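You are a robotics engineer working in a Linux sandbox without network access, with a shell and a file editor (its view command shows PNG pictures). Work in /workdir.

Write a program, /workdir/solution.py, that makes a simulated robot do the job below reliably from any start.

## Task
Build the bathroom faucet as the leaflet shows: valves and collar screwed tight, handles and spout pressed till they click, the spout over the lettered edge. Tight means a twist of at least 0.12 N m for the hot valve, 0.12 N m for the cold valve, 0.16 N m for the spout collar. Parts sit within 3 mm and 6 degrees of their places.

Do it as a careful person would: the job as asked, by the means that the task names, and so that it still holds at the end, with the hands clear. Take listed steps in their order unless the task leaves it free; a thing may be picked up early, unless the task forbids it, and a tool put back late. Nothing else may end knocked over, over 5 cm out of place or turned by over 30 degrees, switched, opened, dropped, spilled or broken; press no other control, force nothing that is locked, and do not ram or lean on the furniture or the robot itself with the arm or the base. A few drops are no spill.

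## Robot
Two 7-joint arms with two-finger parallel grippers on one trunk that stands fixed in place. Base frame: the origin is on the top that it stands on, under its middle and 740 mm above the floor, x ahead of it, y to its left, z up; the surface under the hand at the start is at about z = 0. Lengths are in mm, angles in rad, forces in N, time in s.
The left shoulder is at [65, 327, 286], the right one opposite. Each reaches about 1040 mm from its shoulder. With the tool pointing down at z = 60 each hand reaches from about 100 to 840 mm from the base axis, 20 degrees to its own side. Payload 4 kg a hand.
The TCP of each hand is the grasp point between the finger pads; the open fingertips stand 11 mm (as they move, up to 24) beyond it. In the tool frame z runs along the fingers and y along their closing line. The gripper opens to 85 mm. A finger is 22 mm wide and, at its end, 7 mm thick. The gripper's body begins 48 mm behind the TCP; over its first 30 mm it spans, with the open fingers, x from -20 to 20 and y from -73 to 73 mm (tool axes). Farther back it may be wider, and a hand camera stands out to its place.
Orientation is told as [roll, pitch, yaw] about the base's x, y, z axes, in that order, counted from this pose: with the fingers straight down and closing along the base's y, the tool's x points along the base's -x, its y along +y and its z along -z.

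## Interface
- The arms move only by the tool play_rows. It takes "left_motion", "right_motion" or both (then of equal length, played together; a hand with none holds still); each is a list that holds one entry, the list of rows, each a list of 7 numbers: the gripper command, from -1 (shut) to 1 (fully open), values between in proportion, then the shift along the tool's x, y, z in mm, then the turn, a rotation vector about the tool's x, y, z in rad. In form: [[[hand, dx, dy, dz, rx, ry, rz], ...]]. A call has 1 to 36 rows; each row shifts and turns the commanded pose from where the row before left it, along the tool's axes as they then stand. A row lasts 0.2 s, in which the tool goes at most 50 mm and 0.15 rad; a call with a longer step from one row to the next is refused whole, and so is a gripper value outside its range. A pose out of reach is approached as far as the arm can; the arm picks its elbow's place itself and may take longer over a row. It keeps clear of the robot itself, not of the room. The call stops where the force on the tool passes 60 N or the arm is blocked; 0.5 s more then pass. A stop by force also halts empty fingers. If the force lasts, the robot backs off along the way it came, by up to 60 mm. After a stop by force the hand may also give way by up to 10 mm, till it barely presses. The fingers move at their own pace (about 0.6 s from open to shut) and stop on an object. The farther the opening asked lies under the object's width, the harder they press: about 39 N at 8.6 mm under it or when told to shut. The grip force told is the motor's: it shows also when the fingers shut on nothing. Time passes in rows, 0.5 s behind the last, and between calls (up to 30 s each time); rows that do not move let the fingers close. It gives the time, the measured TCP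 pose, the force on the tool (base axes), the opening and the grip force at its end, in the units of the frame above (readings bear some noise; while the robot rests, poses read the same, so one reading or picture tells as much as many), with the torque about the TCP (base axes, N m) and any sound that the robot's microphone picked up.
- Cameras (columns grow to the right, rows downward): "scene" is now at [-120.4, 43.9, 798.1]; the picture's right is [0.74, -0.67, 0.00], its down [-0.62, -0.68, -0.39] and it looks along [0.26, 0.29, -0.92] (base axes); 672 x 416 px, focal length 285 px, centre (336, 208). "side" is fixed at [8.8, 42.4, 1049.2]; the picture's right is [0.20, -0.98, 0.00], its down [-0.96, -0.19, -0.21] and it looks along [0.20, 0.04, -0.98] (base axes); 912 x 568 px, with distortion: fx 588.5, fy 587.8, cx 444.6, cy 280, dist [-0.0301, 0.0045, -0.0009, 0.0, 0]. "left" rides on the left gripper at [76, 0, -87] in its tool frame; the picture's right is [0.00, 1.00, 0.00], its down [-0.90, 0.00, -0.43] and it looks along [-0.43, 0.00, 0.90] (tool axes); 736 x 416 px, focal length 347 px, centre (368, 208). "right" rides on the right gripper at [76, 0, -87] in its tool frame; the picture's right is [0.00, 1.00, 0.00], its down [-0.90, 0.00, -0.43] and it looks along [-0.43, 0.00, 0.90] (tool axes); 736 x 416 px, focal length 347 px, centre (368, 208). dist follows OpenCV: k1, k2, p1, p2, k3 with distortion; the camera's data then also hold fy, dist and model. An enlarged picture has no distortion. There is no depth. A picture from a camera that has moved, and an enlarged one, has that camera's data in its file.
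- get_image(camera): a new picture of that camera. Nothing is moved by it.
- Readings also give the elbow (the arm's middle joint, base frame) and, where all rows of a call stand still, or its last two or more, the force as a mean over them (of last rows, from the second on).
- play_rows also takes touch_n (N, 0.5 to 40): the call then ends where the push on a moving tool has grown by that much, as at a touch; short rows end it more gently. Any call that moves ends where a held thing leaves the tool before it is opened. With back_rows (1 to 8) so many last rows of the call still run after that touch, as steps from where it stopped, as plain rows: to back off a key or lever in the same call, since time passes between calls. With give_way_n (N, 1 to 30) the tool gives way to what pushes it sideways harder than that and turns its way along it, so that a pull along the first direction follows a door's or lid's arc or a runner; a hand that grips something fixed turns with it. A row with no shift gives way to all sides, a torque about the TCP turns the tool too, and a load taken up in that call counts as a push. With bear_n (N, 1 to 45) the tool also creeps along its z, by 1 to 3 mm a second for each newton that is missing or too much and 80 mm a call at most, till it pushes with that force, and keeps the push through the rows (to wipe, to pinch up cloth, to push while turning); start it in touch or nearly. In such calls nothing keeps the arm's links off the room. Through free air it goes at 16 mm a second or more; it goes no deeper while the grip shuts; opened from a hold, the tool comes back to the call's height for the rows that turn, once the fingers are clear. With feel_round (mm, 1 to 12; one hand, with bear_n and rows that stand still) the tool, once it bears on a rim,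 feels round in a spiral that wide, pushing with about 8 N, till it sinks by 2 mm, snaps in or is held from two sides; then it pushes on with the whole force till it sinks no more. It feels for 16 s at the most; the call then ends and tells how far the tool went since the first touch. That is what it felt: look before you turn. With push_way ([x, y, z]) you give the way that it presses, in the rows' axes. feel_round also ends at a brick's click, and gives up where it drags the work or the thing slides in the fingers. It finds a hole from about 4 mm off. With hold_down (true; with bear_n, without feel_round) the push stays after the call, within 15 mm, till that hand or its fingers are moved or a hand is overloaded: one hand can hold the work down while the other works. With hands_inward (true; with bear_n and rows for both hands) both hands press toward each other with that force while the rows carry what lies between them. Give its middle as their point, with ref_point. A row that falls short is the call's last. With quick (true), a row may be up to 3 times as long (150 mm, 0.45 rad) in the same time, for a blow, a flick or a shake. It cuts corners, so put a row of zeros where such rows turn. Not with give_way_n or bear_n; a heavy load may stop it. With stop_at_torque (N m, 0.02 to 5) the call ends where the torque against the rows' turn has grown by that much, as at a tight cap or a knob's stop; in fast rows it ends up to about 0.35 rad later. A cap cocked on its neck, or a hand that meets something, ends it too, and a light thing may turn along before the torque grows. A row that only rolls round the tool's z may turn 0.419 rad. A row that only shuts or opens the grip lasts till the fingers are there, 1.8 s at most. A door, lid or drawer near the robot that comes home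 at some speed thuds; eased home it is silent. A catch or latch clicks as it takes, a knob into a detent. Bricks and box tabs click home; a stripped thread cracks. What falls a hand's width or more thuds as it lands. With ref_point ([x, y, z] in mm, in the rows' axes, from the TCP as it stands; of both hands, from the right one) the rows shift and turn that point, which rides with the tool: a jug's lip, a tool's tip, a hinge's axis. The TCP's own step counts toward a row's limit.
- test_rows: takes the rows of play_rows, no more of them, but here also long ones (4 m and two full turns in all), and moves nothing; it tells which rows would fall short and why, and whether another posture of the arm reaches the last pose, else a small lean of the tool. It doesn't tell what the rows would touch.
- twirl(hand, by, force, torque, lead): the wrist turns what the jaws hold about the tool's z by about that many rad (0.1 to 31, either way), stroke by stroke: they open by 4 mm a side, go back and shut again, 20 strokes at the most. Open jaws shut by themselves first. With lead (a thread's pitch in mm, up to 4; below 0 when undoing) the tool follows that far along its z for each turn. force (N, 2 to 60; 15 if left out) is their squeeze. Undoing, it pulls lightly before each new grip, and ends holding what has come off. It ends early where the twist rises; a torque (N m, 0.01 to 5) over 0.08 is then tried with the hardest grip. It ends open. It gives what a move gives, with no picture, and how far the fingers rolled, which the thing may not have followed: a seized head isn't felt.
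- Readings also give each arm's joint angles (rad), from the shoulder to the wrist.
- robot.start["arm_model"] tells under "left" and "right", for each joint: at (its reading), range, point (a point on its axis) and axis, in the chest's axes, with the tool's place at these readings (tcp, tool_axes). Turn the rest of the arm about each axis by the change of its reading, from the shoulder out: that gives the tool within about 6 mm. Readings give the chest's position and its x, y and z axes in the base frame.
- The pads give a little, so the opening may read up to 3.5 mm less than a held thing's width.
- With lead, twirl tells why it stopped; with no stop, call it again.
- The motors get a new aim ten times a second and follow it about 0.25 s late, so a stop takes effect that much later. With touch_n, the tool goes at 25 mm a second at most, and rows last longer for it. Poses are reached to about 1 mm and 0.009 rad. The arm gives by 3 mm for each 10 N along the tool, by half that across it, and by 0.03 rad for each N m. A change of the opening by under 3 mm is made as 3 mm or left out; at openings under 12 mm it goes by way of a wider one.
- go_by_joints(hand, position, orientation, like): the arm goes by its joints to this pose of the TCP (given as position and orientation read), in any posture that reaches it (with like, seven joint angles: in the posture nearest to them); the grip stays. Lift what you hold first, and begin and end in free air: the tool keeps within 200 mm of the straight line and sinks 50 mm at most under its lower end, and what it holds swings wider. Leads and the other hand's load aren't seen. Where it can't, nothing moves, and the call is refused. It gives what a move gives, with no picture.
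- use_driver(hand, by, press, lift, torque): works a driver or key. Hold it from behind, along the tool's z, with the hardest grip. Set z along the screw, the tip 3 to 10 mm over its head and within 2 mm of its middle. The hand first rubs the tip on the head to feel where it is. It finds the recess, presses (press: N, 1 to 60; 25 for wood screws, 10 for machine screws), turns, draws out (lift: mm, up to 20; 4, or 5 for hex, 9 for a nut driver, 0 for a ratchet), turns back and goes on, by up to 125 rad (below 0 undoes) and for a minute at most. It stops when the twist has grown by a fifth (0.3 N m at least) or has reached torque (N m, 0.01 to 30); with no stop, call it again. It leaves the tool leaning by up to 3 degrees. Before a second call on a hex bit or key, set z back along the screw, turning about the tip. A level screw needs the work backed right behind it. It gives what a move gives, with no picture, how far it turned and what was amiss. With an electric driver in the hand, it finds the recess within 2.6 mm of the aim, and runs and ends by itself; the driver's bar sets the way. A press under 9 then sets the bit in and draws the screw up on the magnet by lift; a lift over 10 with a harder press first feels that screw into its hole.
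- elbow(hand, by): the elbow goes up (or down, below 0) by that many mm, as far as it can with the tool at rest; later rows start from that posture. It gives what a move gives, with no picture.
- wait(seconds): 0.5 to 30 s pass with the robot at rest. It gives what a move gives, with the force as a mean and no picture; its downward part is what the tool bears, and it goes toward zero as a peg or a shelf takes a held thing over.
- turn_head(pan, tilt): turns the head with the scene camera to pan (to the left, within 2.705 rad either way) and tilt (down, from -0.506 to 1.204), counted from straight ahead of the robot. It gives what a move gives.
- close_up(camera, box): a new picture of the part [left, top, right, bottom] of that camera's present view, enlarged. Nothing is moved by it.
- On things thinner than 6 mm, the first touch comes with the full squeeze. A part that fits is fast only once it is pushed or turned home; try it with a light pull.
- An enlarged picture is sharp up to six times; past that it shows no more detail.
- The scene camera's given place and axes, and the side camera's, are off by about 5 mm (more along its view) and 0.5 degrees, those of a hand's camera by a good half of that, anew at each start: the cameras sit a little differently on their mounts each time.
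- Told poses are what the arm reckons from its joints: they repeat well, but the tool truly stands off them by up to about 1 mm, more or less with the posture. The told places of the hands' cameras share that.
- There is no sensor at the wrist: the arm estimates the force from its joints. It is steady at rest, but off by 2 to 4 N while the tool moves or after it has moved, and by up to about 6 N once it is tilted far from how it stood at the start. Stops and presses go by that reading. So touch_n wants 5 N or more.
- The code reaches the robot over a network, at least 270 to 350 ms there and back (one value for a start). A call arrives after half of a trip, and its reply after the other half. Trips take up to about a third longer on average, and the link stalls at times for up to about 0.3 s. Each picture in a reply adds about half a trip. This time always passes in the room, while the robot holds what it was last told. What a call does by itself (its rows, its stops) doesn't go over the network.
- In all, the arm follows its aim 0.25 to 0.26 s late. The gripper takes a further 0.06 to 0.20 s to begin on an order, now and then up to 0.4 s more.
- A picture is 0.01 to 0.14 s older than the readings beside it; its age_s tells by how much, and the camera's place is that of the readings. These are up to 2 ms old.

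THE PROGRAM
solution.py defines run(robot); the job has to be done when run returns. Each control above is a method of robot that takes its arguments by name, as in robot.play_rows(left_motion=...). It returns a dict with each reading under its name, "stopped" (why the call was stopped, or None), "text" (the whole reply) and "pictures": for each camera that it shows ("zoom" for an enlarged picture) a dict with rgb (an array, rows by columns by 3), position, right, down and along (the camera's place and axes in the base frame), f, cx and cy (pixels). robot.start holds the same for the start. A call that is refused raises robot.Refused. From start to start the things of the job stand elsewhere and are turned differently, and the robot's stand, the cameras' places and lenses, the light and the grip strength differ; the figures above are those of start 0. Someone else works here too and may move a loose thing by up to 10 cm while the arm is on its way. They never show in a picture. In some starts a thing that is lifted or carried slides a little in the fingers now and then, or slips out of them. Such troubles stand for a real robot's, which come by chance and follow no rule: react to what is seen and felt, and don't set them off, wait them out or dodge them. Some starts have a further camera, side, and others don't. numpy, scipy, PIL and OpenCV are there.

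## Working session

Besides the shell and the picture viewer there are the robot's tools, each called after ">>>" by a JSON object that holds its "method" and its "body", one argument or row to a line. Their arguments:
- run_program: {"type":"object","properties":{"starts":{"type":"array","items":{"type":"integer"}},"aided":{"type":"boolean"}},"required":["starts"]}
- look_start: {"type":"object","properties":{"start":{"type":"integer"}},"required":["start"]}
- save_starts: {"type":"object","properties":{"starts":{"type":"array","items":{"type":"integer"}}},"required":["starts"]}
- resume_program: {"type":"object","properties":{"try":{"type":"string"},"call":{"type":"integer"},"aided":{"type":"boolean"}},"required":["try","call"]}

Start 0 reads:
clock: 0.0
left_position: [417.1, 348.5, 300.7]
left_orientation: [0.002, -0.002, -0.002]
left_force: [0.0, 0.0, 0.0]
left_ft_torque: [0.0, 0.0, 0.0]
left_gripper_width: 85.2
left_grip_force: 0.0
left_joint angles: [2.082, -0.815, 1.264, 1.763, 0.773, 1.656, 2.283]
left_elbow: [216.0, 588.9, 579.0]
right_position: [453.1, -76.9, 328.6]
right_orientation: [0.0, 0.0, 0.0]
right_force: [0.0, 0.0, 0.0]
right_ft_torque: [0.0, 0.0, 0.0]
right_gripper_width: 85.2
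right_grip_force: 0.0
right_joint angles: [0.361, 0.401, -0.325, 1.306, 0.126, 1.454, 2.464]
right_elbow: [213.9, -278.0, 674.1]
chest position: [-0.0, 0.1, 285.9]
chest axes: [[1.0, -0.0002, 0.0], [0.0002, 1.0, 0.0], [0.0, 0.0, 1.0]]
head pan, tilt: [0.836, 1.176]
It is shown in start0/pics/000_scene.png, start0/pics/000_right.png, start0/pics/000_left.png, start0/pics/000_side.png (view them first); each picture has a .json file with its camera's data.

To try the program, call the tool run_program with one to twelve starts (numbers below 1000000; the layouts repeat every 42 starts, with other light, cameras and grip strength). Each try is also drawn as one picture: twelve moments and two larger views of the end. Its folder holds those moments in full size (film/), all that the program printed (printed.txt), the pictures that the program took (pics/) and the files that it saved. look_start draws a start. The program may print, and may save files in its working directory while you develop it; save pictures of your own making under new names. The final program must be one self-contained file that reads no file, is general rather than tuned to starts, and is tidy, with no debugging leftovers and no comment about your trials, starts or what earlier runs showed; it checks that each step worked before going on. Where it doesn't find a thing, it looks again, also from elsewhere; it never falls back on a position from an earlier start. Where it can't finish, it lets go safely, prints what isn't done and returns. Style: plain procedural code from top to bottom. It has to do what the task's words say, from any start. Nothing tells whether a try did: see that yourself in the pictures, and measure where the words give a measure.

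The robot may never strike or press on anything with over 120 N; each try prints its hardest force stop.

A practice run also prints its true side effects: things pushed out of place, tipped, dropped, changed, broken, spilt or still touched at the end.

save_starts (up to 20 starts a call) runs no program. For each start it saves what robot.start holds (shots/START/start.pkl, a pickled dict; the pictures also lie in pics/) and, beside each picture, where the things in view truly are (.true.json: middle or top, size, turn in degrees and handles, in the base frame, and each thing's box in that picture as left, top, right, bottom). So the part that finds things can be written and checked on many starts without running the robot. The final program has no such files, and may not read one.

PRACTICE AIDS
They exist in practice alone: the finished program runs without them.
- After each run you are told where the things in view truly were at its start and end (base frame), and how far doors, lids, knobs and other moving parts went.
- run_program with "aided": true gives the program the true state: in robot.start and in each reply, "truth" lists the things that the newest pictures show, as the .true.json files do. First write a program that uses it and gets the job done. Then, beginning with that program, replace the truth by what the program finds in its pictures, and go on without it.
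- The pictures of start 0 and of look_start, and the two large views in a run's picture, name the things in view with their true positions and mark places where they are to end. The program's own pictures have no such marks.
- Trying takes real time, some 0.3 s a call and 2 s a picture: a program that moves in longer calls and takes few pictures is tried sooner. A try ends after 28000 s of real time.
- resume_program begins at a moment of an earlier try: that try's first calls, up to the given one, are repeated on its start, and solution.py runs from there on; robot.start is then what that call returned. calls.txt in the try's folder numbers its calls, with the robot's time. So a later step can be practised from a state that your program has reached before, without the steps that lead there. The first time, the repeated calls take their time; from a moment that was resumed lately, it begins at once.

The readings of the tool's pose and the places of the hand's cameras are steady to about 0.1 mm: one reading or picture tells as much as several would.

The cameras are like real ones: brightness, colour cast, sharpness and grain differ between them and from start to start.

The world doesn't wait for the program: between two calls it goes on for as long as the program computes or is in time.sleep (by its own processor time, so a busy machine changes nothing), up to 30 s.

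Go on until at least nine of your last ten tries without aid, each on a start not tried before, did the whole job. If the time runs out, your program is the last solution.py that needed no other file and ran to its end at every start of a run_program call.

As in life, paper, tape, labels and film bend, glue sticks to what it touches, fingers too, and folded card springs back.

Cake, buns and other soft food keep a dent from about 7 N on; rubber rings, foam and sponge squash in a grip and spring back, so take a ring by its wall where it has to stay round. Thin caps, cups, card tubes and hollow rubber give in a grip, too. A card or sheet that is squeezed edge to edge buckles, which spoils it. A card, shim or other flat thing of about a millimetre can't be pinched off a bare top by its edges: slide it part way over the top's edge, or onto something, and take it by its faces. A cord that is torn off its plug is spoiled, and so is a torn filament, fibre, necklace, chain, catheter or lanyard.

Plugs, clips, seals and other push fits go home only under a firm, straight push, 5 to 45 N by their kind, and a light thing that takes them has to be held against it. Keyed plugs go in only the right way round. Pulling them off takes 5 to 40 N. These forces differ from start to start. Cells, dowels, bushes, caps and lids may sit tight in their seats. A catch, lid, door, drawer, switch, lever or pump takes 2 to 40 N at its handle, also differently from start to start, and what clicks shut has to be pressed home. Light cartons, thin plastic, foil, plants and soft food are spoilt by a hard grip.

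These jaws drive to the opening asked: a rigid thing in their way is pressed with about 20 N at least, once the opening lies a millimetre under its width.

```bash
cd /workdir; ls -laR . | head -50; for f in start0/pics/*.json; do echo $f; cat $f; echo; done; nproc; free -g; python3 --version
```

```text
.:
total 16
drwxr-xr-x  4 agent agent 4096 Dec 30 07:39 .
drwxr-xr-x 22 root  root  4096 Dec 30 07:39 ..
drwxr-xr-x  2 agent agent 4096 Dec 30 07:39 pics
drwxr-xr-x  3 agent agent 4096 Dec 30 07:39 start0

./pics:
total 8
drwxr-xr-x 2 agent agent 4096 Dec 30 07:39 .
drwxr-xr-x 4 agent agent 4096 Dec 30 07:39 ..

./start0:
total 12
drwxr-xr-x 3 agent agent 4096 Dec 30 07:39 .
drwxr-xr-x 4 agent agent 4096 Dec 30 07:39 ..
drwxr-xr-x 2 agent agent 4096 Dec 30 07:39 pics

./start0/pics:
total 1884
drwxr-xr-x 2 agent agent   4096 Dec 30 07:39 .
drwxr-xr-x 3 agent agent   4096 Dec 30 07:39 ..
-rw-r--r-- 1 agent agent    191 Jan  1  1970 000_left.json
-rw-r--r-- 1 agent agent 409801 Jan  1  1970 000_left.png
-rw-r--r-- 1 agent agent    190 Jan  1  1970 000_right.json
-rw-r--r-- 1 agent agent 372056 Jan  1  1970 000_right.png
-rw-r--r-- 1 agent agent    194 Jan  1  1970 000_scene.json
-rw-r--r-- 1 agent agent 403661 Jan  1  1970 000_scene.png
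-rw-r--r-- 1 agent agent    269 Jan  1  1970 000_side.json
-rw-r--r-- 1 agent agent 712542 Jan  1  1970 000_side.png
start0/pics/000_left.json
{"position": [340.0, 348.1, 387.3], "right": [0.0022, 1.0, 0.0021], "down": [0.9022, -0.0029, 0.4314], "along": [0.4314, 0.001, -0.9022], "f": 346.6, "cx": 368.0, "cy": 208.0, "age_s": 0.049}
start0/pics/000_right.json
{"position": [376.5, -76.2, 415.4], "right": [0.0009, 1.0, 0.0012], "down": [0.903, -0.0013, 0.4297], "along": [0.4297, 0.0007, -0.903], "f": 346.6, "cx": 368.0, "cy": 208.0, "age_s": 0.043}
start0/pics/000_scene.json
{"position": [-120.4, 43.9, 798.1], "right": [0.7421, -0.6703, 0.0], "down": [-0.6186, -0.6849, -0.385], "along": [0.2581, 0.2857, -0.9229], "f": 285.4, "cx": 336.0, "cy": 208.0, "age_s": 0.035}
start0/pics/000_side.json
{"position": [8.8, 42.4, 1049.2], "right": [0.1968, -0.9804, 0.0], "down": [-0.9595, -0.1926, -0.2057], "along": [0.2017, 0.0405, -0.9786], "f": 588.5, "cx": 444.6, "cy": 280.0, "fy": 587.8, "dist": [-0.0301, 0.0045, -0.0009, 0.0, 0], "model": "radial", "age_s": 0.092}
2
               total        used        free      shared  buff/cache   available
Mem:               3           0           3           0           0           3
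Swap:              0           0           0
Python 3.13.15
```

View /workdir/start0/pics/000_scene.png

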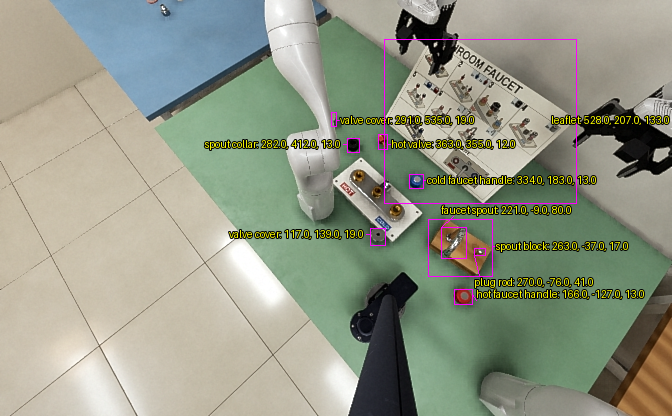

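View /workdir/start0/pics/000_side.png

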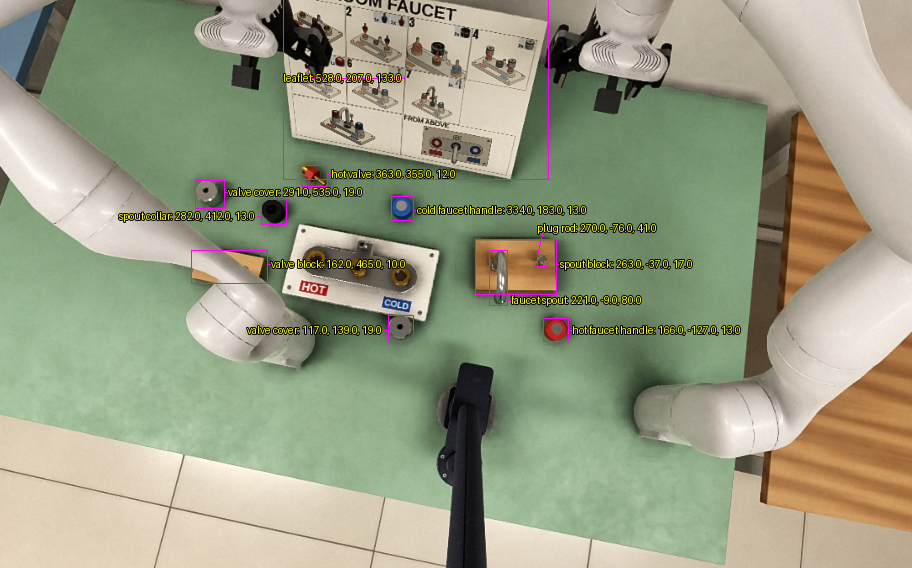

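View /workdir/start0/pics/000_left.png

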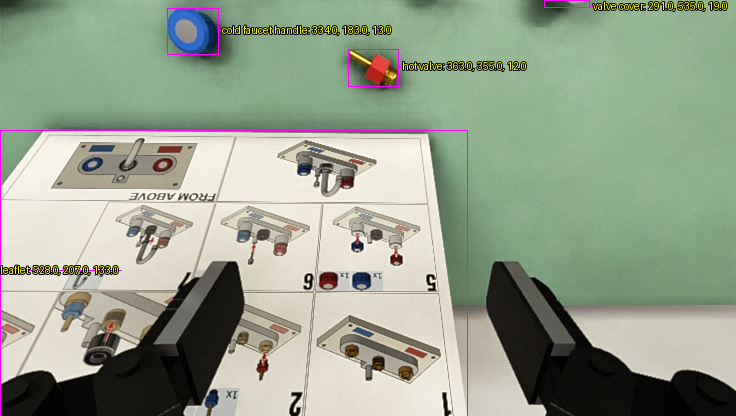

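View /workdir/start0/pics/000_right.png

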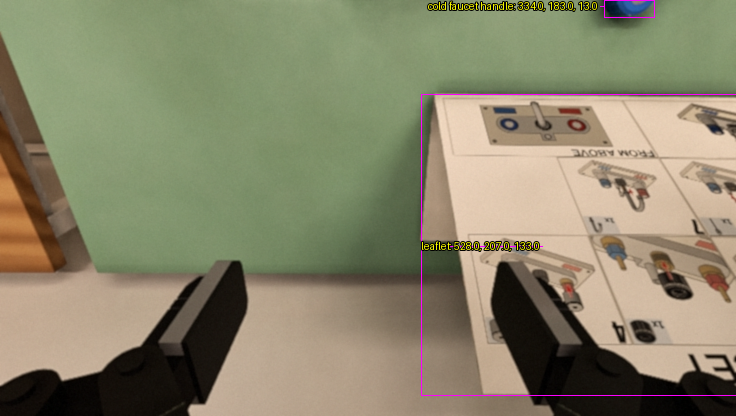

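>>> {"method": "save_starts", "body": {
  "starts": [0,1,2,3,4,5,6,7,8,9,10,11,12,13,14,15,16,17,18,19]
}}

```text
shots/0: start.pkl, pics/000_scene.true.json, pics/000_right.true.json, pics/000_left.true.json, pics/000_side.true.json
shots/1: start.pkl, pics/000_scene.true.json, pics/000_right.true.json, pics/000_left.true.json, pics/000_side.true.json
shots/2: start.pkl, pics/000_scene.true.json, pics/000_right.true.json, pics/000_left.true.json, pics/000_side.true.json
shots/3: start.pkl, pics/000_scene.true.json, pics/000_right.true.json, pics/000_left.true.json, pics/000_side.true.json
shots/4: start.pkl, pics/000_scene.true.json, pics/000_right.true.json, pics/000_left.true.json, pics/000_side.true.json
shots/5: start.pkl, pics/000_scene.true.json, pics/000_right.true.json, pics/000_left.true.json, pics/000_side.true.json
shots/6: start.pkl, pics/000_scene.true.json, pics/000_right.true.json, pics/000_left.true.json, pics/000_side.true.json
shots/7: start.pkl, pics/000_scene.true.json, pics/000_right.true.json, pics/000_left.true.json, pics/000_side.true.json
shots/8: start.pkl, pics/000_scene.true.json, pics/000_right.true.json, pics/000_left.true.json, pics/000_side.true.json
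shots/9: start.pkl, pics/000_scene.true.json, pics/000_right.true.json, pics/000_left.true.json, pics/000_side.true.json
shots/10: start.pkl, pics/000_scene.true.json, pics/000_right.true.json, pics/000_left.true.json, pics/000_side.true.json
shots/11: start.pkl, pics/000_scene.true.json, pics/000_right.true.json, pics/000_left.true.json, pics/000_side.true.json
shots/12: start.pkl, pics/000_scene.true.json, pics/000_right.true.json, pics/000_left.true.json, pics/000_side.true.json
shots/13: start.pkl, pics/000_scene.true.json, pics/000_right.true.json, pics/000_left.true.json, pics/000_side.true.json
shots/14: start.pkl, pics/000_scene.true.json, pics/000_right.true.json, pics/000_left.true.json, pics/000_side.true.json
shots/15: start.pkl, pics/000_scene.true.json, pics/000_right.true.json, pics/000_left.true.json, pics/000_side.true.json
shots/16: start.pkl, pics/000_scene.true.json, pics/000_right.true.json, pics/000_left.true.json, pics/000_side.true.json
shots/17: start.pkl, pics/000_scene.true.json, pics/000_right.true.json, pics/000_left.true.json, pics/000_side.true.json
shots/18: start.pkl, pics/000_scene.true.json, pics/000_right.true.json, pics/000_left.true.json, pics/000_side.true.json
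shots/19: start.pkl, pics/000_scene.true.json, pics/000_right.true.json, pics/000_left.true.json, pics/000_side.true.json
```

```bash
cd /workdir; ls -R shots | head -40
```

```text
shots:
0
1
10
11
12
13
14
15
16
17
18
19
2
3
4
5
6
7
8
9

shots/0:
pics
start.pkl

shots/0/pics:
000_left.json
000_left.png
000_left.true.json
000_right.json
000_right.png
000_right.true.json
000_scene.json
000_scene.png
000_scene.true.json
000_side.json
000_side.png
000_side.true.json
```

>>> {"method": "save_starts", "body": {
  "starts": [20,21,22,23,24,25,26,27,28,29,30,31,32,33,34,35,36,37,38,39]
}}

```text
shots/20: start.pkl, pics/000_scene.true.json, pics/000_right.true.json, pics/000_left.true.json, pics/000_side.true.json
shots/21: start.pkl, pics/000_scene.true.json, pics/000_right.true.json, pics/000_left.true.json, pics/000_side.true.json
shots/22: start.pkl, pics/000_scene.true.json, pics/000_right.true.json, pics/000_left.true.json, pics/000_side.true.json
shots/23: start.pkl, pics/000_scene.true.json, pics/000_right.true.json, pics/000_left.true.json, pics/000_side.true.json
shots/24: start.pkl, pics/000_scene.true.json, pics/000_right.true.json, pics/000_left.true.json, pics/000_side.true.json
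shots/25: start.pkl, pics/000_scene.true.json, pics/000_right.true.json, pics/000_left.true.json, pics/000_side.true.json
shots/26: start.pkl, pics/000_scene.true.json, pics/000_right.true.json, pics/000_left.true.json, pics/000_side.true.json
shots/27: start.pkl, pics/000_scene.true.json, pics/000_right.true.json, pics/000_left.true.json, pics/000_side.true.json
shots/28: start.pkl, pics/000_scene.true.json, pics/000_right.true.json, pics/000_left.true.json, pics/000_side.true.json
shots/29: start.pkl, pics/000_scene.true.json, pics/000_right.true.json, pics/000_left.true.json, pics/000_side.true.json
shots/30: start.pkl, pics/000_scene.true.json, pics/000_right.true.json, pics/000_left.true.json, pics/000_side.true.json
shots/31: start.pkl, pics/000_scene.true.json, pics/000_right.true.json, pics/000_left.true.json, pics/000_side.true.json
shots/32: start.pkl, pics/000_scene.true.json, pics/000_right.true.json, pics/000_left.true.json, pics/000_side.true.json
shots/33: start.pkl, pics/000_scene.true.json, pics/000_right.true.json, pics/000_left.true.json, pics/000_side.true.json
shots/34: start.pkl, pics/000_scene.true.json, pics/000_right.true.json, pics/000_left.true.json, pics/000_side.true.json
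shots/35: start.pkl, pics/000_scene.true.json, pics/000_right.true.json, pics/000_left.true.json, pics/000_side.true.json
shots/36: start.pkl, pics/000_scene.true.json, pics/000_right.true.json, pics/000_left.true.json, pics/000_side.true.json
shots/37: start.pkl, pics/000_scene.true.json, pics/000_right.true.json, pics/000_left.true.json, pics/000_side.true.json
shots/38: start.pkl, pics/000_scene.true.json, pics/000_right.true.json, pics/000_left.true.json, pics/000_side.true.json
shots/39: start.pkl, pics/000_scene.true.json, pics/000_right.true.json, pics/000_left.true.json, pics/000_side.true.json
```

>>> {"method": "save_starts", "body": {
  "starts": [40,41,42,43]
}}

```text
shots/40: start.pkl, pics/000_scene.true.json, pics/000_right.true.json, pics/000_left.true.json, pics/000_side.true.json
shots/41: start.pkl, pics/000_scene.true.json, pics/000_right.true.json, pics/000_left.true.json, pics/000_side.true.json
shots/42: start.pkl, pics/000_scene.true.json, pics/000_right.true.json, pics/000_left.true.json, pics/000_side.true.json
shots/43: start.pkl, pics/000_scene.true.json, pics/000_right.true.json, pics/000_left.true.json, pics/000_side.true.json
```

```bash
cd /workdir; cat shots/0/pics/000_side.true.json; echo; python3 -c "
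import pickle
d=pickle.load(open('shots/0/start.pkl','rb'))
for k,v in d.items():
    if k!='pictures': print(k, v)
print({k:[(a,getattr(b,'shape',b)) for a,b in v.items()] for k,v in d['pictures'].items()})
"; pip list 2>/dev/null
```

```text
{"time_s": 0.0, "things": [{"name": "valve cover", "centre": [117.0, 139.0, 19.0], "size": [40.0, 40.0, 37.0], "yaw": -64.0, "tilt": 0, "foot_top_z": [0.0, 37.0], "box": [388, 315, 413, 341]}, {"name": "valve cover", "centre": [291.0, 535.0, 19.0], "size": [40.0, 40.0, 37.0], "yaw": -70.0, "tilt": 0, "foot_top_z": [0.0, 37.0], "box": [195, 180, 224, 208]}, {"name": "plug rod", "centre": [270.0, -76.0, 41.0], "size": [15.0, 15.0, 73.0], "yaw": -79.0, "tilt": 0, "foot_top_z": [4.0, 77.0], "box": [537, 255, 547, 266]}, {"name": "hot valve", "centre": [363.0, 355.0, 12.0], "size": [27.0, 23.0, 52.0], "yaw": -28.0, "tilt": 90, "foot_top_z": [0.0, 23.0], "box": [301, 165, 327, 186]}, {"name": "hot faucet handle", "centre": [166.0, -127.0, 13.0], "size": [38.0, 38.0, 26.0], "yaw": -179.0, "tilt": 0, "foot_top_z": [0.0, 26.0], "box": [543, 318, 568, 341]}, {"name": "cold faucet handle", "centre": [334.0, 183.0, 13.0], "size": [38.0, 38.0, 26.0], "yaw": 41.0, "tilt": 0, "foot_top_z": [0.0, 26.0], "box": [391, 196, 413, 220]}, {"name": "spout collar", "centre": [282.0, 412.0, 13.0], "size": [38.0, 38.0, 26.0], "yaw": 43.0, "tilt": 0, "foot_top_z": [0.0, 27.0], "box": [261, 199, 286, 224]}, {"name": "faucet spout", "centre": [221.0, -9.0, 80.0], "size": [24.0, 92.0, 147.0], "yaw": -79.0, "tilt": 2, "foot_top_z": [5.0, 154.0], "box": [489, 250, 507, 305]}, {"name": "leaflet", "centre": [528.0, 207.0, 133.0], "size": [420.0, 193.0, 265.0], "yaw": -90.0, "tilt": 0, "foot_top_z": [0.0, 265.0], "box": [283, -18, 548, 179]}, {"name": "spout block",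 "centre": [263.0, -37.0, 17.0], "size": [140.0, 90.0, 34.0], "yaw": -79.0, "tilt": 0, "foot_top_z": [0.0, 34.0], "box": [475, 239, 556, 294]}, {"name": "valve block", "centre": [162.0, 465.0, 10.0], "size": [120.0, 60.0, 20.0], "yaw": -90.0, "tilt": 0, "foot_top_z": [0.0, 20.0], "box": [191, 250, 267, 283]}]}
stopped None
text clock: 0.0
left_position: [417.1, 348.5, 300.7]
left_orientation: [0.002, -0.002, -0.002]
left_force: [0.0, 0.0, 0.0]
left_ft_torque: [0.0, 0.0, 0.0]
left_gripper_width: 85.2
left_grip_force: 0.0
left_joint angles: [2.082, -0.815, 1.264, 1.763, 0.773, 1.656, 2.283]
left_elbow: [216.0, 588.9, 579.0]
right_position: [453.1, -76.9, 328.6]
right_orientation: [0.0, 0.0, 0.0]
right_force: [0.0, 0.0, 0.0]
right_ft_torque: [0.0, 0.0, 0.0]
right_gripper_width: 85.2
right_grip_force: 0.0
right_joint angles: [0.361, 0.401, -0.325, 1.306, 0.126, 1.454, 2.464]
right_elbow: [213.9, -278.0, 674.1]
chest position: [-0.0, 0.1, 285.9]
chest axes: [[1.0, -0.0002, 0.0], [0.0002, 1.0, 0.0], [0.0, 0.0, 1.0]]
head pan, tilt: [0.836, 1.176]
clock 0.0
left_position [417.1, 348.5, 300.7]
left_orientation [0.002, -0.002, -0.002]
left_force [0.0, 0.0, 0.0]
left_ft_torque [0.0, 0.0, 0.0]
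left_gripper_width 85.2
left_grip_force 0.0
left_joint angles [2.082, -0.815, 1.264, 1.763, 0.773, 1.656, 2.283]
left_elbow [216.0, 588.9, 579.0]
right_position [453.1, -76.9, 328.6]
right_orientation [0.0, 0.0, 0.0]
right_force [0.0, 0.0, 0.0]
right_ft_torque [0.0, 0.0, 0.0]
right_gripper_width 85.2
right_grip_force 0.0
right_joint angles [0.361, 0.401, -0.325, 1.306, 0.126, 1.454, 2.464]
right_elbow [213.9, -278.0, 674.1]
chest position [-0.0, 0.1, 285.9]
chest axes [[1.0, -0.0002, 0.0], [0.0002, 1.0, 0.0], [0.0, 0.0, 1.0]]
head pan, tilt [0.836, 1.176]
arm_model {'left': {'at': [2.08165, -0.81455, 1.26397, 1.76191, 0.77231, 1.65632, 2.28219], 'range': [[-3.05433, 3.05433], [-2.19911, 2.19911], [-3.05433, 3.05433], [0.03491, 2.53073], [-3.05433, 3.05433], [-2.04204, 2.04204], [-3.05433, 3.05433]], 'point': [[60.0, 330.0, -128.3], [64.7, 327.4, 0.0], [145.1, 457.8, 144.4], [216.2, 588.6, 293.2], [347.8, 428.4, 315.4], [416.5, 348.2, 324.4], [416.6, 348.3, 157.0]], 'axis': [[0.0, 0.0, -1.0], [0.8723, -0.4889, 0.0], [0.3557, 0.6346, 0.6862], [0.5834, 0.4229, -0.6934], [0.6493, -0.7557, 0.0854], [0.7583, 0.6519, 0.0025], [0.0019, 0.0016, -1.0]], 'slides': [False, False, False, False, False, False, False], 'tcp': [416.9, 348.6, 14.9], 'tool_axes': [[-1.0, 0.0013, -0.0019], [0.0013, 1.0, 0.0016], [0.0019, 0.0016, -1.0]]}, 'right': {'at': [0.36163, 0.40143, -0.32515, 1.30603, 0.12601, 1.45351, 2.46406], 'range': [[-3.05433, 3.05433], [-2.19911, 2.19911], [-3.05433, 3.05433], [0.03491, 2.53073], [-3.05433, 3.05433], [-2.04204, 2.04204], [-3.05433, 3.05433]], 'point': [[60.0, -330.0, -128.3], [61.9, -335.0, 0.0], [141.0, -311.9, 193.7], [214.0, -277.8, 388.1], [371.4, -143.1, 364.7], [453.3, -77.0, 352.4], [453.3, -76.8, 184.9]], 'axis': [[0.0, 0.0, 1.0], [-0.3538, 0.9353, 0.0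], [-0.3654, -0.1382, -0.9205], [-0.6104, 0.7822, 0.1248], [-0.7739, -0.6225, 0.1164], [-0.6267, 0.7792, 0.0001], [-0.0005, -0.0005, 1.0]], 'slides': [False, False, False, False, False, False, False], 'tcp': [453.4, -76.8, 42.9], 'tool_axes': [[-1.0, 0.0001, -0.0005], [0.0001, 1.0, 0.0005], [0.0005, 0.0005, -1.0]]}}
{'scene': [('position', (3,)), ('right', (3,)), ('down', (3,)), ('along', (3,)), ('f', 285.4), ('cx', 336.0), ('cy', 208.0), ('age_s', 0.035), ('rgb', (416, 672, 3))], 'right': [('position', (3,)), ('right', (3,)), ('down', (3,)), ('along', (3,)), ('f', 346.6), ('cx', 368.0), ('cy', 208.0), ('age_s', 0.043), ('rgb', (416, 736, 3))], 'left': [('position', (3,)), ('right', (3,)), ('down', (3,)), ('along', (3,)), ('f', 346.6), ('cx', 368.0), ('cy', 208.0), ('age_s', 0.049), ('rgb', (416, 736, 3))], 'side': [('position', (3,)), ('right', (3,)), ('down', (3,)), ('along', (3,)), ('f', 588.5), ('cx', 444.6), ('cy', 280.0), ('fy', 587.8), ('dist', (5,)), ('model', 'radial'), ('age_s', 0.092), ('rgb', (568, 912, 3))]}
```

```bash
cd /workdir; mkdir -p dev view; cat > dev/truth.py <<'E'
import json,glob,pickle
for s in range(44):
    T={}
    for f in sorted(glob.glob(f'shots/{s}/pics/*.true.json')):
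        for t in json.load(open(f))['things']:
            T[(t['name'],tuple(t['centre']))]=t
    d=pickle.load(open(f'shots/{s}/start.pkl','rb'))
    print(s, list(d['pictures']), d['left_position'], d['right_position'], d['chest position'], d['head pan, tilt'])
    if s<8:
      for k in sorted(T):
        t=T[k]; print('    ',t['name'],t['centre'],t['size'],t['yaw'],t['tilt'],t['foot_top_z'], {a:b for a,b in t.items() if a not in('name','centre','size','yaw','tilt','foot_top_z','box')})
E
python3 dev/truth.py; python3 -c "
import cv2,scipy,numpy,PIL;print(cv2.__version__,scipy.__version__,numpy.__version__,PIL.__version__)"; python3 -c "import matplotlib"; python3 -c "import mujoco";python3 -c "import torch"; which gcc
```

```text
0 ['scene', 'right', 'left', 'side'] [417.1, 348.5, 300.7] [453.1, -76.9, 328.6] [-0.0, 0.1, 285.9] [0.836, 1.176]
     cold faucet handle [334.0, 183.0, 13.0] [38.0, 38.0, 26.0] 41.0 0 [0.0, 26.0] {}
     faucet spout [221.0, -9.0, 80.0] [24.0, 92.0, 147.0] -79.0 2 [5.0, 154.0] {}
     hot faucet handle [166.0, -127.0, 13.0] [38.0, 38.0, 26.0] -179.0 0 [0.0, 26.0] {}
     hot valve [363.0, 355.0, 12.0] [27.0, 23.0, 52.0] -28.0 90 [0.0, 23.0] {}
     leaflet [528.0, 207.0, 133.0] [420.0, 193.0, 265.0] -90.0 0 [0.0, 265.0] {}
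     plug rod [270.0, -76.0, 41.0] [15.0, 15.0, 73.0] -79.0 0 [4.0, 77.0] {}
     spout block [263.0, -37.0, 17.0] [140.0, 90.0, 34.0] -79.0 0 [0.0, 34.0] {}
     spout collar [282.0, 412.0, 13.0] [38.0, 38.0, 26.0] 43.0 0 [0.0, 27.0] {}
     valve block [162.0, 465.0, 10.0] [120.0, 60.0, 20.0] -90.0 0 [0.0, 20.0] {}
     valve cover [117.0, 139.0, 19.0] [40.0, 40.0, 37.0] -64.0 0 [0.0, 37.0] {}
     valve cover [291.0, 535.0, 19.0] [40.0, 40.0, 37.0] -70.0 0 [0.0, 37.0] {}
1 ['scene', 'right', 'left', 'side'] [341.0, 158.9, 360.2] [410.1, -208.5, 363.9] [0.1, -0.1, 285.9] [0.061, 1.103]
     cold faucet handle [150.0, -107.0, 13.0] [38.0, 38.0, 26.0] -143.0 0 [0.0, 26.0] {}
     cold valve [150.0, 286.0, 12.0] [27.0, 23.0, 52.0] -23.0 90 [0.0, 23.0] {}
     faucet spout [387.0, -115.0, 80.0] [24.0, 92.0, 147.0] -70.0 2 [5.0, 154.0] {}
     hot faucet handle [386.0, 117.0, 13.0] [38.0, 38.0, 26.0] -105.0 0 [0.0, 26.0] {}
     hot valve [426.0, 358.0, 12.0] [27.0, 23.0, 52.0] -94.0 90 [0.0, 23.0] {}
     leaflet [657.0, 17.0, 133.0] [420.0, 193.0, 265.0] -89.0 0 [0.0, 265.0] {}
     plug rod [446.0, -174.0, 41.0] [15.0, 15.0, 73.0] -70.0 0 [4.0, 77.0] {}
     spout block [433.0, -136.0, 17.0] [140.0, 90.0, 34.0] -70.0 0 [0.0, 34.0] {}
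     spout collar [410.0, 211.0, 13.0] [38.0, 38.0, 26.0] 176.0 0 [0.0, 27.0] {}
     valve block [262.0, 315.0, 10.0] [120.0, 60.0, 20.0] -90.0 0 [0.0, 20.0] {}
     valve cover [129.0, 128.0, 19.0] [40.0, 40.0, 37.0] 120.0 0 [0.0, 37.0] {}
     valve cover [443.0, 292.0, 19.0] [40.0, 40.0, 37.0] -29.0 0 [0.0, 37.0] {}
2 ['scene', 'right', 'left', 'side'] [430.3, 164.6, 305.2] [430.3, -163.4, 288.3] [0.1, 0.1, 285.8] [0.276, 1.19]
     cold faucet handle [112.0, -61.0, 13.0] [38.0, 38.0, 26.0] 1.0 0 [0.0, 26.0] {}
     cold valve [378.0, 250.0, 12.0] [27.0, 23.0, 52.0] -79.0 90 [0.0, 23.0] {}
     faucet spout [306.0, -155.0, 80.0] [24.0, 92.0, 147.0] -59.0 2 [5.0, 154.0] {}
     hot faucet handle [457.0, 148.0, 13.0] [38.0, 38.0, 26.0] -86.0 0 [0.0, 26.0] {}
     hot valve [165.0, 125.0, 12.0] [27.0, 23.0, 52.0] -98.0 90 [0.0, 23.0] {}
     leaflet [610.0, 51.0, 133.0] [420.0, 193.0, 265.0] -92.0 0 [0.0, 265.0] {}
     plug rod [375.0, -202.0, 41.0] [15.0, 15.0, 73.0] -59.0 0 [4.0, 77.0] {}
     spout block [355.0, -167.0, 17.0] [140.0, 90.0, 34.0] -59.0 0 [0.0, 34.0] {}
     spout collar [370.0, 368.0, 13.0] [38.0, 38.0, 26.0] 150.0 0 [0.0, 27.0] {}
     valve block [262.0, 315.0, 10.0] [120.0, 60.0, 20.0] -90.0 0 [0.0, 20.0] {}
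     valve cover [94.0, 235.0, 19.0] [40.0, 40.0, 37.0] 144.0 0 [0.0, 37.0] {}
     valve cover [191.0, 251.0, 19.0] [40.0, 40.0, 37.0] -94.0 0 [0.0, 37.0] {}
3 ['scene', 'right', 'left', 'side'] [405.0, 217.5, 318.1] [431.3, -159.5, 318.6] [0.1, -0.0, 285.8] [-0.003, 1.075]
     cold faucet handle [741.0, -164.0, 13.0] [38.0, 38.0, 26.0] -138.0 0 [0.0, 26.0] {}
     cold valve [65.0, 105.0, 12.0] [27.0, 23.0, 52.0] -32.0 90 [0.0, 23.0] {}
     faucet spout [575.0, -29.0, 80.0] [24.0, 92.0, 147.0] -22.0 2 [5.0, 154.0] {}
     hot faucet handle [381.0, 131.0, 13.0] [38.0, 38.0, 26.0] 160.0 0 [0.0, 26.0] {}
     hot valve [271.0, -180.0, 12.0] [27.0, 23.0, 52.0] -2.0 90 [0.0, 23.0] {}
     leaflet [446.0, 295.0, 133.0] [420.0, 193.0, 265.0] -7.0 0 [0.0, 265.0] {}
     plug rod [658.0, -24.0, 41.0] [15.0, 15.0, 73.0] -22.0 0 [4.0, 77.0] {}
     spout block [621.0, -9.0, 17.0] [140.0, 90.0, 34.0] -22.0 0 [0.0, 34.0] {}
     spout collar [137.0, -15.0, 13.0] [38.0, 38.0, 26.0] 57.0 0 [0.0, 27.0] {}
     valve block [135.0, -88.0, 10.0] [120.0, 60.0, 20.0] 0.0 0 [0.0, 20.0] {}
     valve cover [141.0, 129.0, 19.0] [40.0, 40.0, 37.0] -169.0 0 [0.0, 37.0] {}
     valve cover [221.0, 76.0, 19.0] [40.0, 40.0, 37.0] 176.0 0 [0.0, 37.0] {}
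4 ['scene', 'right', 'left', 'side'] [428.6, 163.6, 281.5] [418.5, -189.7, 350.8] [-0.1, 0.0, 285.7] [-0.239, 0.976]
     cold faucet handle [737.0, -193.0, 13.0] [38.0, 38.0, 26.0] -73.0 0 [0.0, 26.0] {}
     cold valve [221.0, 42.0, 12.0] [27.0, 23.0, 52.0] -2.0 90 [0.0, 23.0] {}
     faucet spout [679.0, -20.0, 80.0] [24.0, 92.0, 147.0] -18.0 2 [5.0, 154.0] {}
     hot faucet handle [447.0, -189.0, 13.0] [38.0, 38.0, 26.0] -56.0 0 [0.0, 26.0] {}
     hot valve [591.0, 108.0, 12.0] [27.0, 23.0, 52.0] -64.0 90 [0.0, 23.0] {}
     leaflet [578.0, 264.0, 133.0] [420.0, 193.0, 265.0] 4.0 0 [0.0, 265.0] {}
     plug rod [762.0, -9.0, 41.0] [15.0, 15.0, 73.0] -18.0 0 [4.0, 77.0] {}
     spout block [723.0, 3.0, 17.0] [140.0, 90.0, 34.0] -18.0 0 [0.0, 34.0] {}
     spout collar [372.0, -179.0, 13.0] [38.0, 38.0, 26.0] -160.0 0 [0.0, 27.0] {}
     valve block [235.0, -88.0, 10.0] [120.0, 60.0, 20.0] 0.0 0 [0.0, 20.0] {}
     valve cover [193.0, 123.0, 19.0] [40.0, 40.0, 37.0] 151.0 0 [0.0, 37.0] {}
     valve cover [435.0, 84.0, 19.0] [40.0, 40.0, 37.0] 12.0 0 [0.0, 37.0] {}
5 ['scene', 'right', 'left', 'side'] [399.5, 369.0, 364.7] [372.8, -47.8, 326.9] [0.1, 0.1, 285.6] [0.15, 1.143]
     cold faucet handle [64.0, 186.0, 13.0] [38.0, 38.0, 26.0] -38.0 0 [0.0, 26.0] {}
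     cold valve [144.0, 308.0, 12.0] [27.0, 23.0, 52.0] 151.0 90 [0.0, 23.0] {}
     faucet spout [251.0, -13.0, 80.0] [24.0, 92.0, 147.0] -85.0 2 [5.0, 154.0] {}
     hot faucet handle [435.0, 80.0, 13.0] [38.0, 38.0, 26.0] 15.0 0 [0.0, 26.0] {}
     hot valve [377.0, 155.0, 18.0] [27.0, 23.0, 52.0] -94.0 66 [-8.0, 44.0] {}
     leaflet [613.0, 229.0, 133.0] [420.0, 193.0, 265.0] -97.0 0 [0.0, 265.0] {}
     plug rod [293.0, -84.0, 41.0] [15.0, 15.0, 73.0] -85.0 0 [4.0, 77.0] {}
     spout block [290.0, -45.0, 17.0] [140.0, 90.0, 34.0] -85.0 0 [0.0, 34.0] {}
     spout collar [443.0, 488.0, 13.0] [38.0, 38.0, 26.0] 102.0 0 [0.0, 27.0] {}
     valve block [262.0, 415.0, 10.0] [120.0, 60.0, 20.0] -90.0 0 [0.0, 20.0] {}
     valve cover [150.0, 177.0, 19.0] [40.0, 40.0, 37.0] 151.0 0 [0.0, 37.0] {}
     valve cover [414.0, 307.0, 19.0] [40.0, 40.0, 37.0] 145.0 0 [0.0, 37.0] {}
6 ['scene', 'right', 'left', 'side'] [510.5, 186.5, 267.5] [498.5, -216.1, 280.1] [-0.2, 0.1, 285.9] [0.216, 1.201]
     cold faucet handle [132.0, -232.0, 13.0] [38.0, 38.0, 26.0] 36.0 0 [0.0, 26.0] {}
     cold valve [394.0, 47.0, 12.0] [27.0, 23.0, 52.0] -174.0 90 [0.0, 23.0] {}
     faucet spout [312.0, -172.0, 80.0] [24.0, 92.0, 147.0] -64.0 2 [5.0, 154.0] {}
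     hot faucet handle [216.0, 127.0, 13.0] [38.0, 38.0, 26.0] -145.0 0 [0.0, 26.0] {}
     hot valve [94.0, 40.0, 12.0] [27.0, 23.0, 52.0] 6.0 90 [0.0, 23.0] {}
     leaflet [641.0, 91.0, 133.0] [420.0, 193.0, 265.0] -83.0 0 [0.0, 265.0] {}
     plug rod [377.0, -224.0, 41.0] [15.0, 15.0, 73.0] -64.0 0 [4.0, 77.0] {}
     spout block [360.0, -188.0, 17.0] [140.0, 90.0, 34.0] -64.0 0 [0.0, 34.0] {}
     spout collar [414.0, 138.0, 13.0] [38.0, 38.0, 26.0] 132.0 0 [0.0, 27.0] {}
     valve block [262.0, 315.0, 10.0] [120.0, 60.0, 20.0] -90.0 0 [0.0, 20.0] {}
     valve cover [402.0, 232.0, 19.0] [40.0, 40.0, 37.0] -39.0 0 [0.0, 37.0] {}
     valve cover [446.0, 443.0, 19.0] [40.0, 40.0, 37.0] 24.0 0 [0.0, 37.0] {}
7 ['scene', 'right', 'left', 'side'] [401.5, 223.4, 310.4] [361.4, -103.2, 346.0] [-0.0, -0.0, 285.8] [0.534, 1.045]
     cold faucet handle [208.0, 155.0, 13.0] [38.0, 38.0, 26.0] -168.0 0 [0.0, 26.0] {}
     cold valve [374.0, 52.0, 19.0] [27.0, 23.0, 52.0] -88.0 63 [-5.0, 43.0] {}
     faucet spout [304.0, -135.0, 80.0] [24.0, 92.0, 147.0] -107.0 2 [5.0, 154.0] {}
     hot faucet handle [155.0, -54.0, 13.0] [38.0, 38.0, 26.0] 164.0 0 [0.0, 26.0] {}
     hot valve [419.0, 154.0, 12.0] [27.0, 23.0, 52.0] 33.0 90 [0.0, 23.0] {}
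     leaflet [643.0, 113.0, 133.0] [420.0, 193.0, 265.0] -96.0 0 [0.0, 265.0] {}
     plug rod [316.0, -217.0, 41.0] [15.0, 15.0, 73.0] -107.0 0 [4.0, 77.0] {}
     spout block [328.0, -179.0, 17.0] [140.0, 90.0, 34.0] -107.0 0 [0.0, 34.0] {}
     spout collar [152.0, 373.0, 13.0] [38.0, 38.0, 26.0] 66.0 0 [0.0, 27.0] {}
     valve block [262.0, 315.0, 10.0] [120.0, 60.0, 20.0] -90.0 0 [0.0, 20.0] {}
     valve cover [409.0, 234.0, 19.0] [40.0, 40.0, 37.0] 23.0 0 [0.0, 37.0] {}
     valve cover [479.0, -38.0, 19.0] [40.0, 40.0, 37.0] 165.0 0 [0.0, 37.0] {}
8 ['scene', 'right', 'left', 'side'] [450.6, 435.8, 362.0] [375.9, -3.4, 298.0] [-0.1, 0.1, 285.7] [0.564, 0.946]
9 ['scene', 'right', 'left', 'side'] [425.9, 459.9, 334.6] [375.5, -23.8, 366.7] [0.0, 0.0, 285.8] [0.644, 0.972]
10 ['scene', 'right', 'left', 'side'] [364.0, 94.3, 349.2] [417.6, -193.6, 350.3] [0.1, 0.1, 285.8] [0.188, 1.089]
11 ['scene', 'right', 'left', 'side'] [452.1, 302.2, 326.7] [535.3, -93.0, 266.3] [-0.0, 0.1, 285.8] [0.265, 1.1]
12 ['scene', 'right', 'left', 'side'] [374.7, 532.8, 366.1] [452.8, 78.9, 316.0] [0.1, -0.2, 285.9] [0.604, 1.073]
13 ['scene', 'right', 'left', 'side'] [543.3, 1.7, 309.8] [440.4, -318.3, 287.2] [0.1, 0.0, 285.6] [0.133, 1.1]
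14 ['scene', 'right', 'left', 'side'] [458.8, -24.1, 373.0] [488.3, -463.3, 318.5] [0.1, 0.1, 285.8] [-0.176, 1.196]
15 ['scene', 'right', 'left', 'side'] [411.5, 629.9, 280.9] [374.2, 37.0, 244.2] [-0.2, 0.0, 285.7] [0.435, 1.021]
16 ['scene', 'right', 'left', 'side'] [423.6, 505.7, 315.5] [375.1, 31.9, 305.2] [0.1, 0.2, 285.7] [0.586, 0.988]
17 ['scene', 'right', 'left', 'side'] [432.2, 157.6, 326.1] [472.0, -269.0, 275.8] [0.1, -0.2, 285.7] [0.342, 1.047]
18 ['scene', 'right', 'left', 'side'] [432.8, 524.6, 312.8] [374.9, 32.0, 367.9] [-0.1, 0.0, 285.9] [0.508, 1.075]
19 ['scene', 'right', 'left', 'side'] [434.6, 326.9, 347.9] [454.7, -66.1, 285.0] [0.1, 0.1, 285.8] [0.333, 1.089]
20 ['scene', 'right', 'left', 'side'] [412.8, 202.1, 339.8] [437.4, -143.2, 295.4] [-0.1, -0.0, 285.8] [0.449, 1.082]
21 ['scene', 'right', 'left', 'side'] [423.7, 502.0, 360.8] [375.6, 13.1, 353.1] [-0.1, 0.2, 285.7] [0.382, 1.152]
22 ['scene', 'right', 'left', 'side'] [459.5, 421.3, 364.1] [376.0, -14.5, 309.1] [-0.0, -0.1, 285.7] [0.469, 1.026]
23 ['scene', 'right', 'left', 'side'] [460.6, 586.8, 318.9] [374.8, 25.7, 372.1] [0.0, 0.1, 285.7] [0.588, 1.115]
24 ['scene', 'right', 'left', 'side'] [448.1, 438.8, 345.6] [376.1, -14.1, 323.4] [0.0, -0.1, 285.7] [0.344, 1.107]
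25 ['scene', 'right', 'left', 'side'] [481.0, 252.3, 339.9] [448.9, -99.5, 263.8] [0.0, 0.0, 285.9] [0.326, 1.011]
26 ['scene', 'right', 'left', 'side'] [365.1, 89.6, 341.8] [470.6, -272.1, 348.0] [0.1, 0.0, 285.8] [0.534, 1.054]
27 ['scene', 'right', 'left', 'side'] [418.5, 190.5, 272.5] [484.0, -247.1, 307.2] [-0.1, -0.0, 286.0] [-0.246, 1.201]
28 ['scene', 'right', 'left', 'side'] [497.3, 486.0, 277.5] [373.6, 43.9, 270.4] [-0.0, -0.0, 285.8] [0.222, 1.121]
29 ['scene', 'right', 'left', 'side'] [459.4, -14.9, 373.7] [416.3, -439.8, 303.4] [-0.1, 0.1, 285.8] [0.002, 0.977]
30 ['scene', 'right', 'left', 'side'] [540.9, 55.2, 317.6] [400.9, -367.6, 339.6] [-0.2, -0.0, 285.9] [0.108, 1.084]
31 ['scene', 'right', 'left', 'side'] [458.8, 34.3, 360.2] [482.2, -447.2, 312.2] [-0.0, 0.2, 285.8] [0.009, 1.159]
32 ['scene', 'right', 'left', 'side'] [452.5, -83.0, 303.0] [447.4, -549.9, 305.5] [-0.0, -0.1, 285.9] [0.086, 1.084]
33 ['scene', 'right', 'left', 'side'] [358.4, 115.6, 359.6] [478.3, -257.2, 296.1] [0.1, 0.0, 285.9] [-0.016, 1.201]
34 ['scene', 'right', 'left', 'side'] [419.5, 473.0, 324.9] [374.1, -35.5, 282.0] [-0.1, -0.0, 285.8] [0.426, 0.948]
35 ['scene', 'right', 'left', 'side'] [447.1, 107.2, 290.2] [480.8, -344.0, 295.9] [-0.1, -0.0, 285.7] [0.267, 1.201]
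36 ['scene', 'right', 'left', 'side'] [468.0, 436.5, 346.9] [375.0, -29.5, 300.5] [-0.1, 0.0, 285.8] [0.394, 1.002]
37 ['scene', 'right', 'left', 'side'] [204.8, 637.8, 315.7] [375.4, 18.7, 338.2] [-0.1, 0.0, 286.0] [0.461, 1.161]
38 ['scene', 'right', 'left', 'side'] [459.2, -24.5, 374.1] [439.9, -446.8, 301.4] [-0.0, 0.0, 285.6] [-0.047, 1.171]
39 ['scene', 'right', 'left', 'side'] [532.8, 361.5, 303.0] [440.6, -133.1, 322.3] [0.3, -0.2, 285.8] [0.286, 1.028]
40 ['scene', 'right', 'left', 'side'] [449.3, 96.6, 272.7] [465.1, -280.9, 335.2] [-0.2, 0.1, 286.0] [0.209, 0.972]
41 ['scene', 'right', 'left', 'side'] [434.5, 151.2, 325.5] [378.2, -261.6, 340.7] [0.3, -0.1, 285.6] [0.021, 0.974]
42 ['scene', 'right', 'left', 'side'] [436.5, 325.0, 340.4] [375.4, -26.2, 359.2] [0.0, 0.1, 285.8] [0.496, 1.201]
43 ['scene', 'right', 'left', 'side'] [417.1, 193.2, 357.1] [484.7, -245.9, 332.2] [-0.1, -0.2, 285.8] [0.473, 1.164]
4.12.0 1.16.1 2.3.5 12.3.0Traceback (most recent call last):
  File "<string>", line 1, in <module>
    import matplotlib
ModuleNotFoundError: No module named 'matplotlib'
Traceback (most recent call last):
  File "<string>", line 1, in <module>
    import torch
ModuleNotFoundError: No module named 'torch'
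which: no gcc in (/usr/local/sbin:/usr/local/bin:/usr/sbin:/usr/bin:/sbin:/bin)
```

```bash
cd /workdir; cat > dev/mont.py <<'E'
import sys,cv2,numpy as np
def mont(ims,cols,w=None,labels=None):
    if w: ims=[cv2.resize(i,(w,int(i.shape[0]*w/i.shape[1])),interpolation=cv2.INTER_AREA if w<i.shape[1] else cv2.INTER_CUBIC) for i in ims]
    H=max(i.shape[0] for i in ims);W=max(i.shape[1] for i in ims)
    rows=(len(ims)+cols-1)//cols
    o=np.zeros((rows*H,cols*W,3),np.uint8)
    for k,i in enumerate(ims):
        r,c=divmod(k,cols);o[r*H:r*H+i.shape[0],c*W:c*W+i.shape[1]]=i
        if labels: cv2.putText(o,str(labels[k]),(c*W+4,r*H+16),0,0.5,(0,255,255),1,cv2.LINE_AA)
    return o
if __name__=='__main__':
    out,cols,w=sys.argv[1],int(sys.argv[2]),int(sys.argv[3])
    fs=sys.argv[4:]
    cv2.imwrite(out,mont([cv2.imread(f) for f in fs],cols,w or None,[f[-28:] for f in fs]))
E
python3 dev/mont.py view/a.png 3 0 $(for s in 0 1 2 3 4 5 6 7 8 9 10 11; do echo shots/$s/pics/000_scene.png; done)
```

```text
(no output)
```

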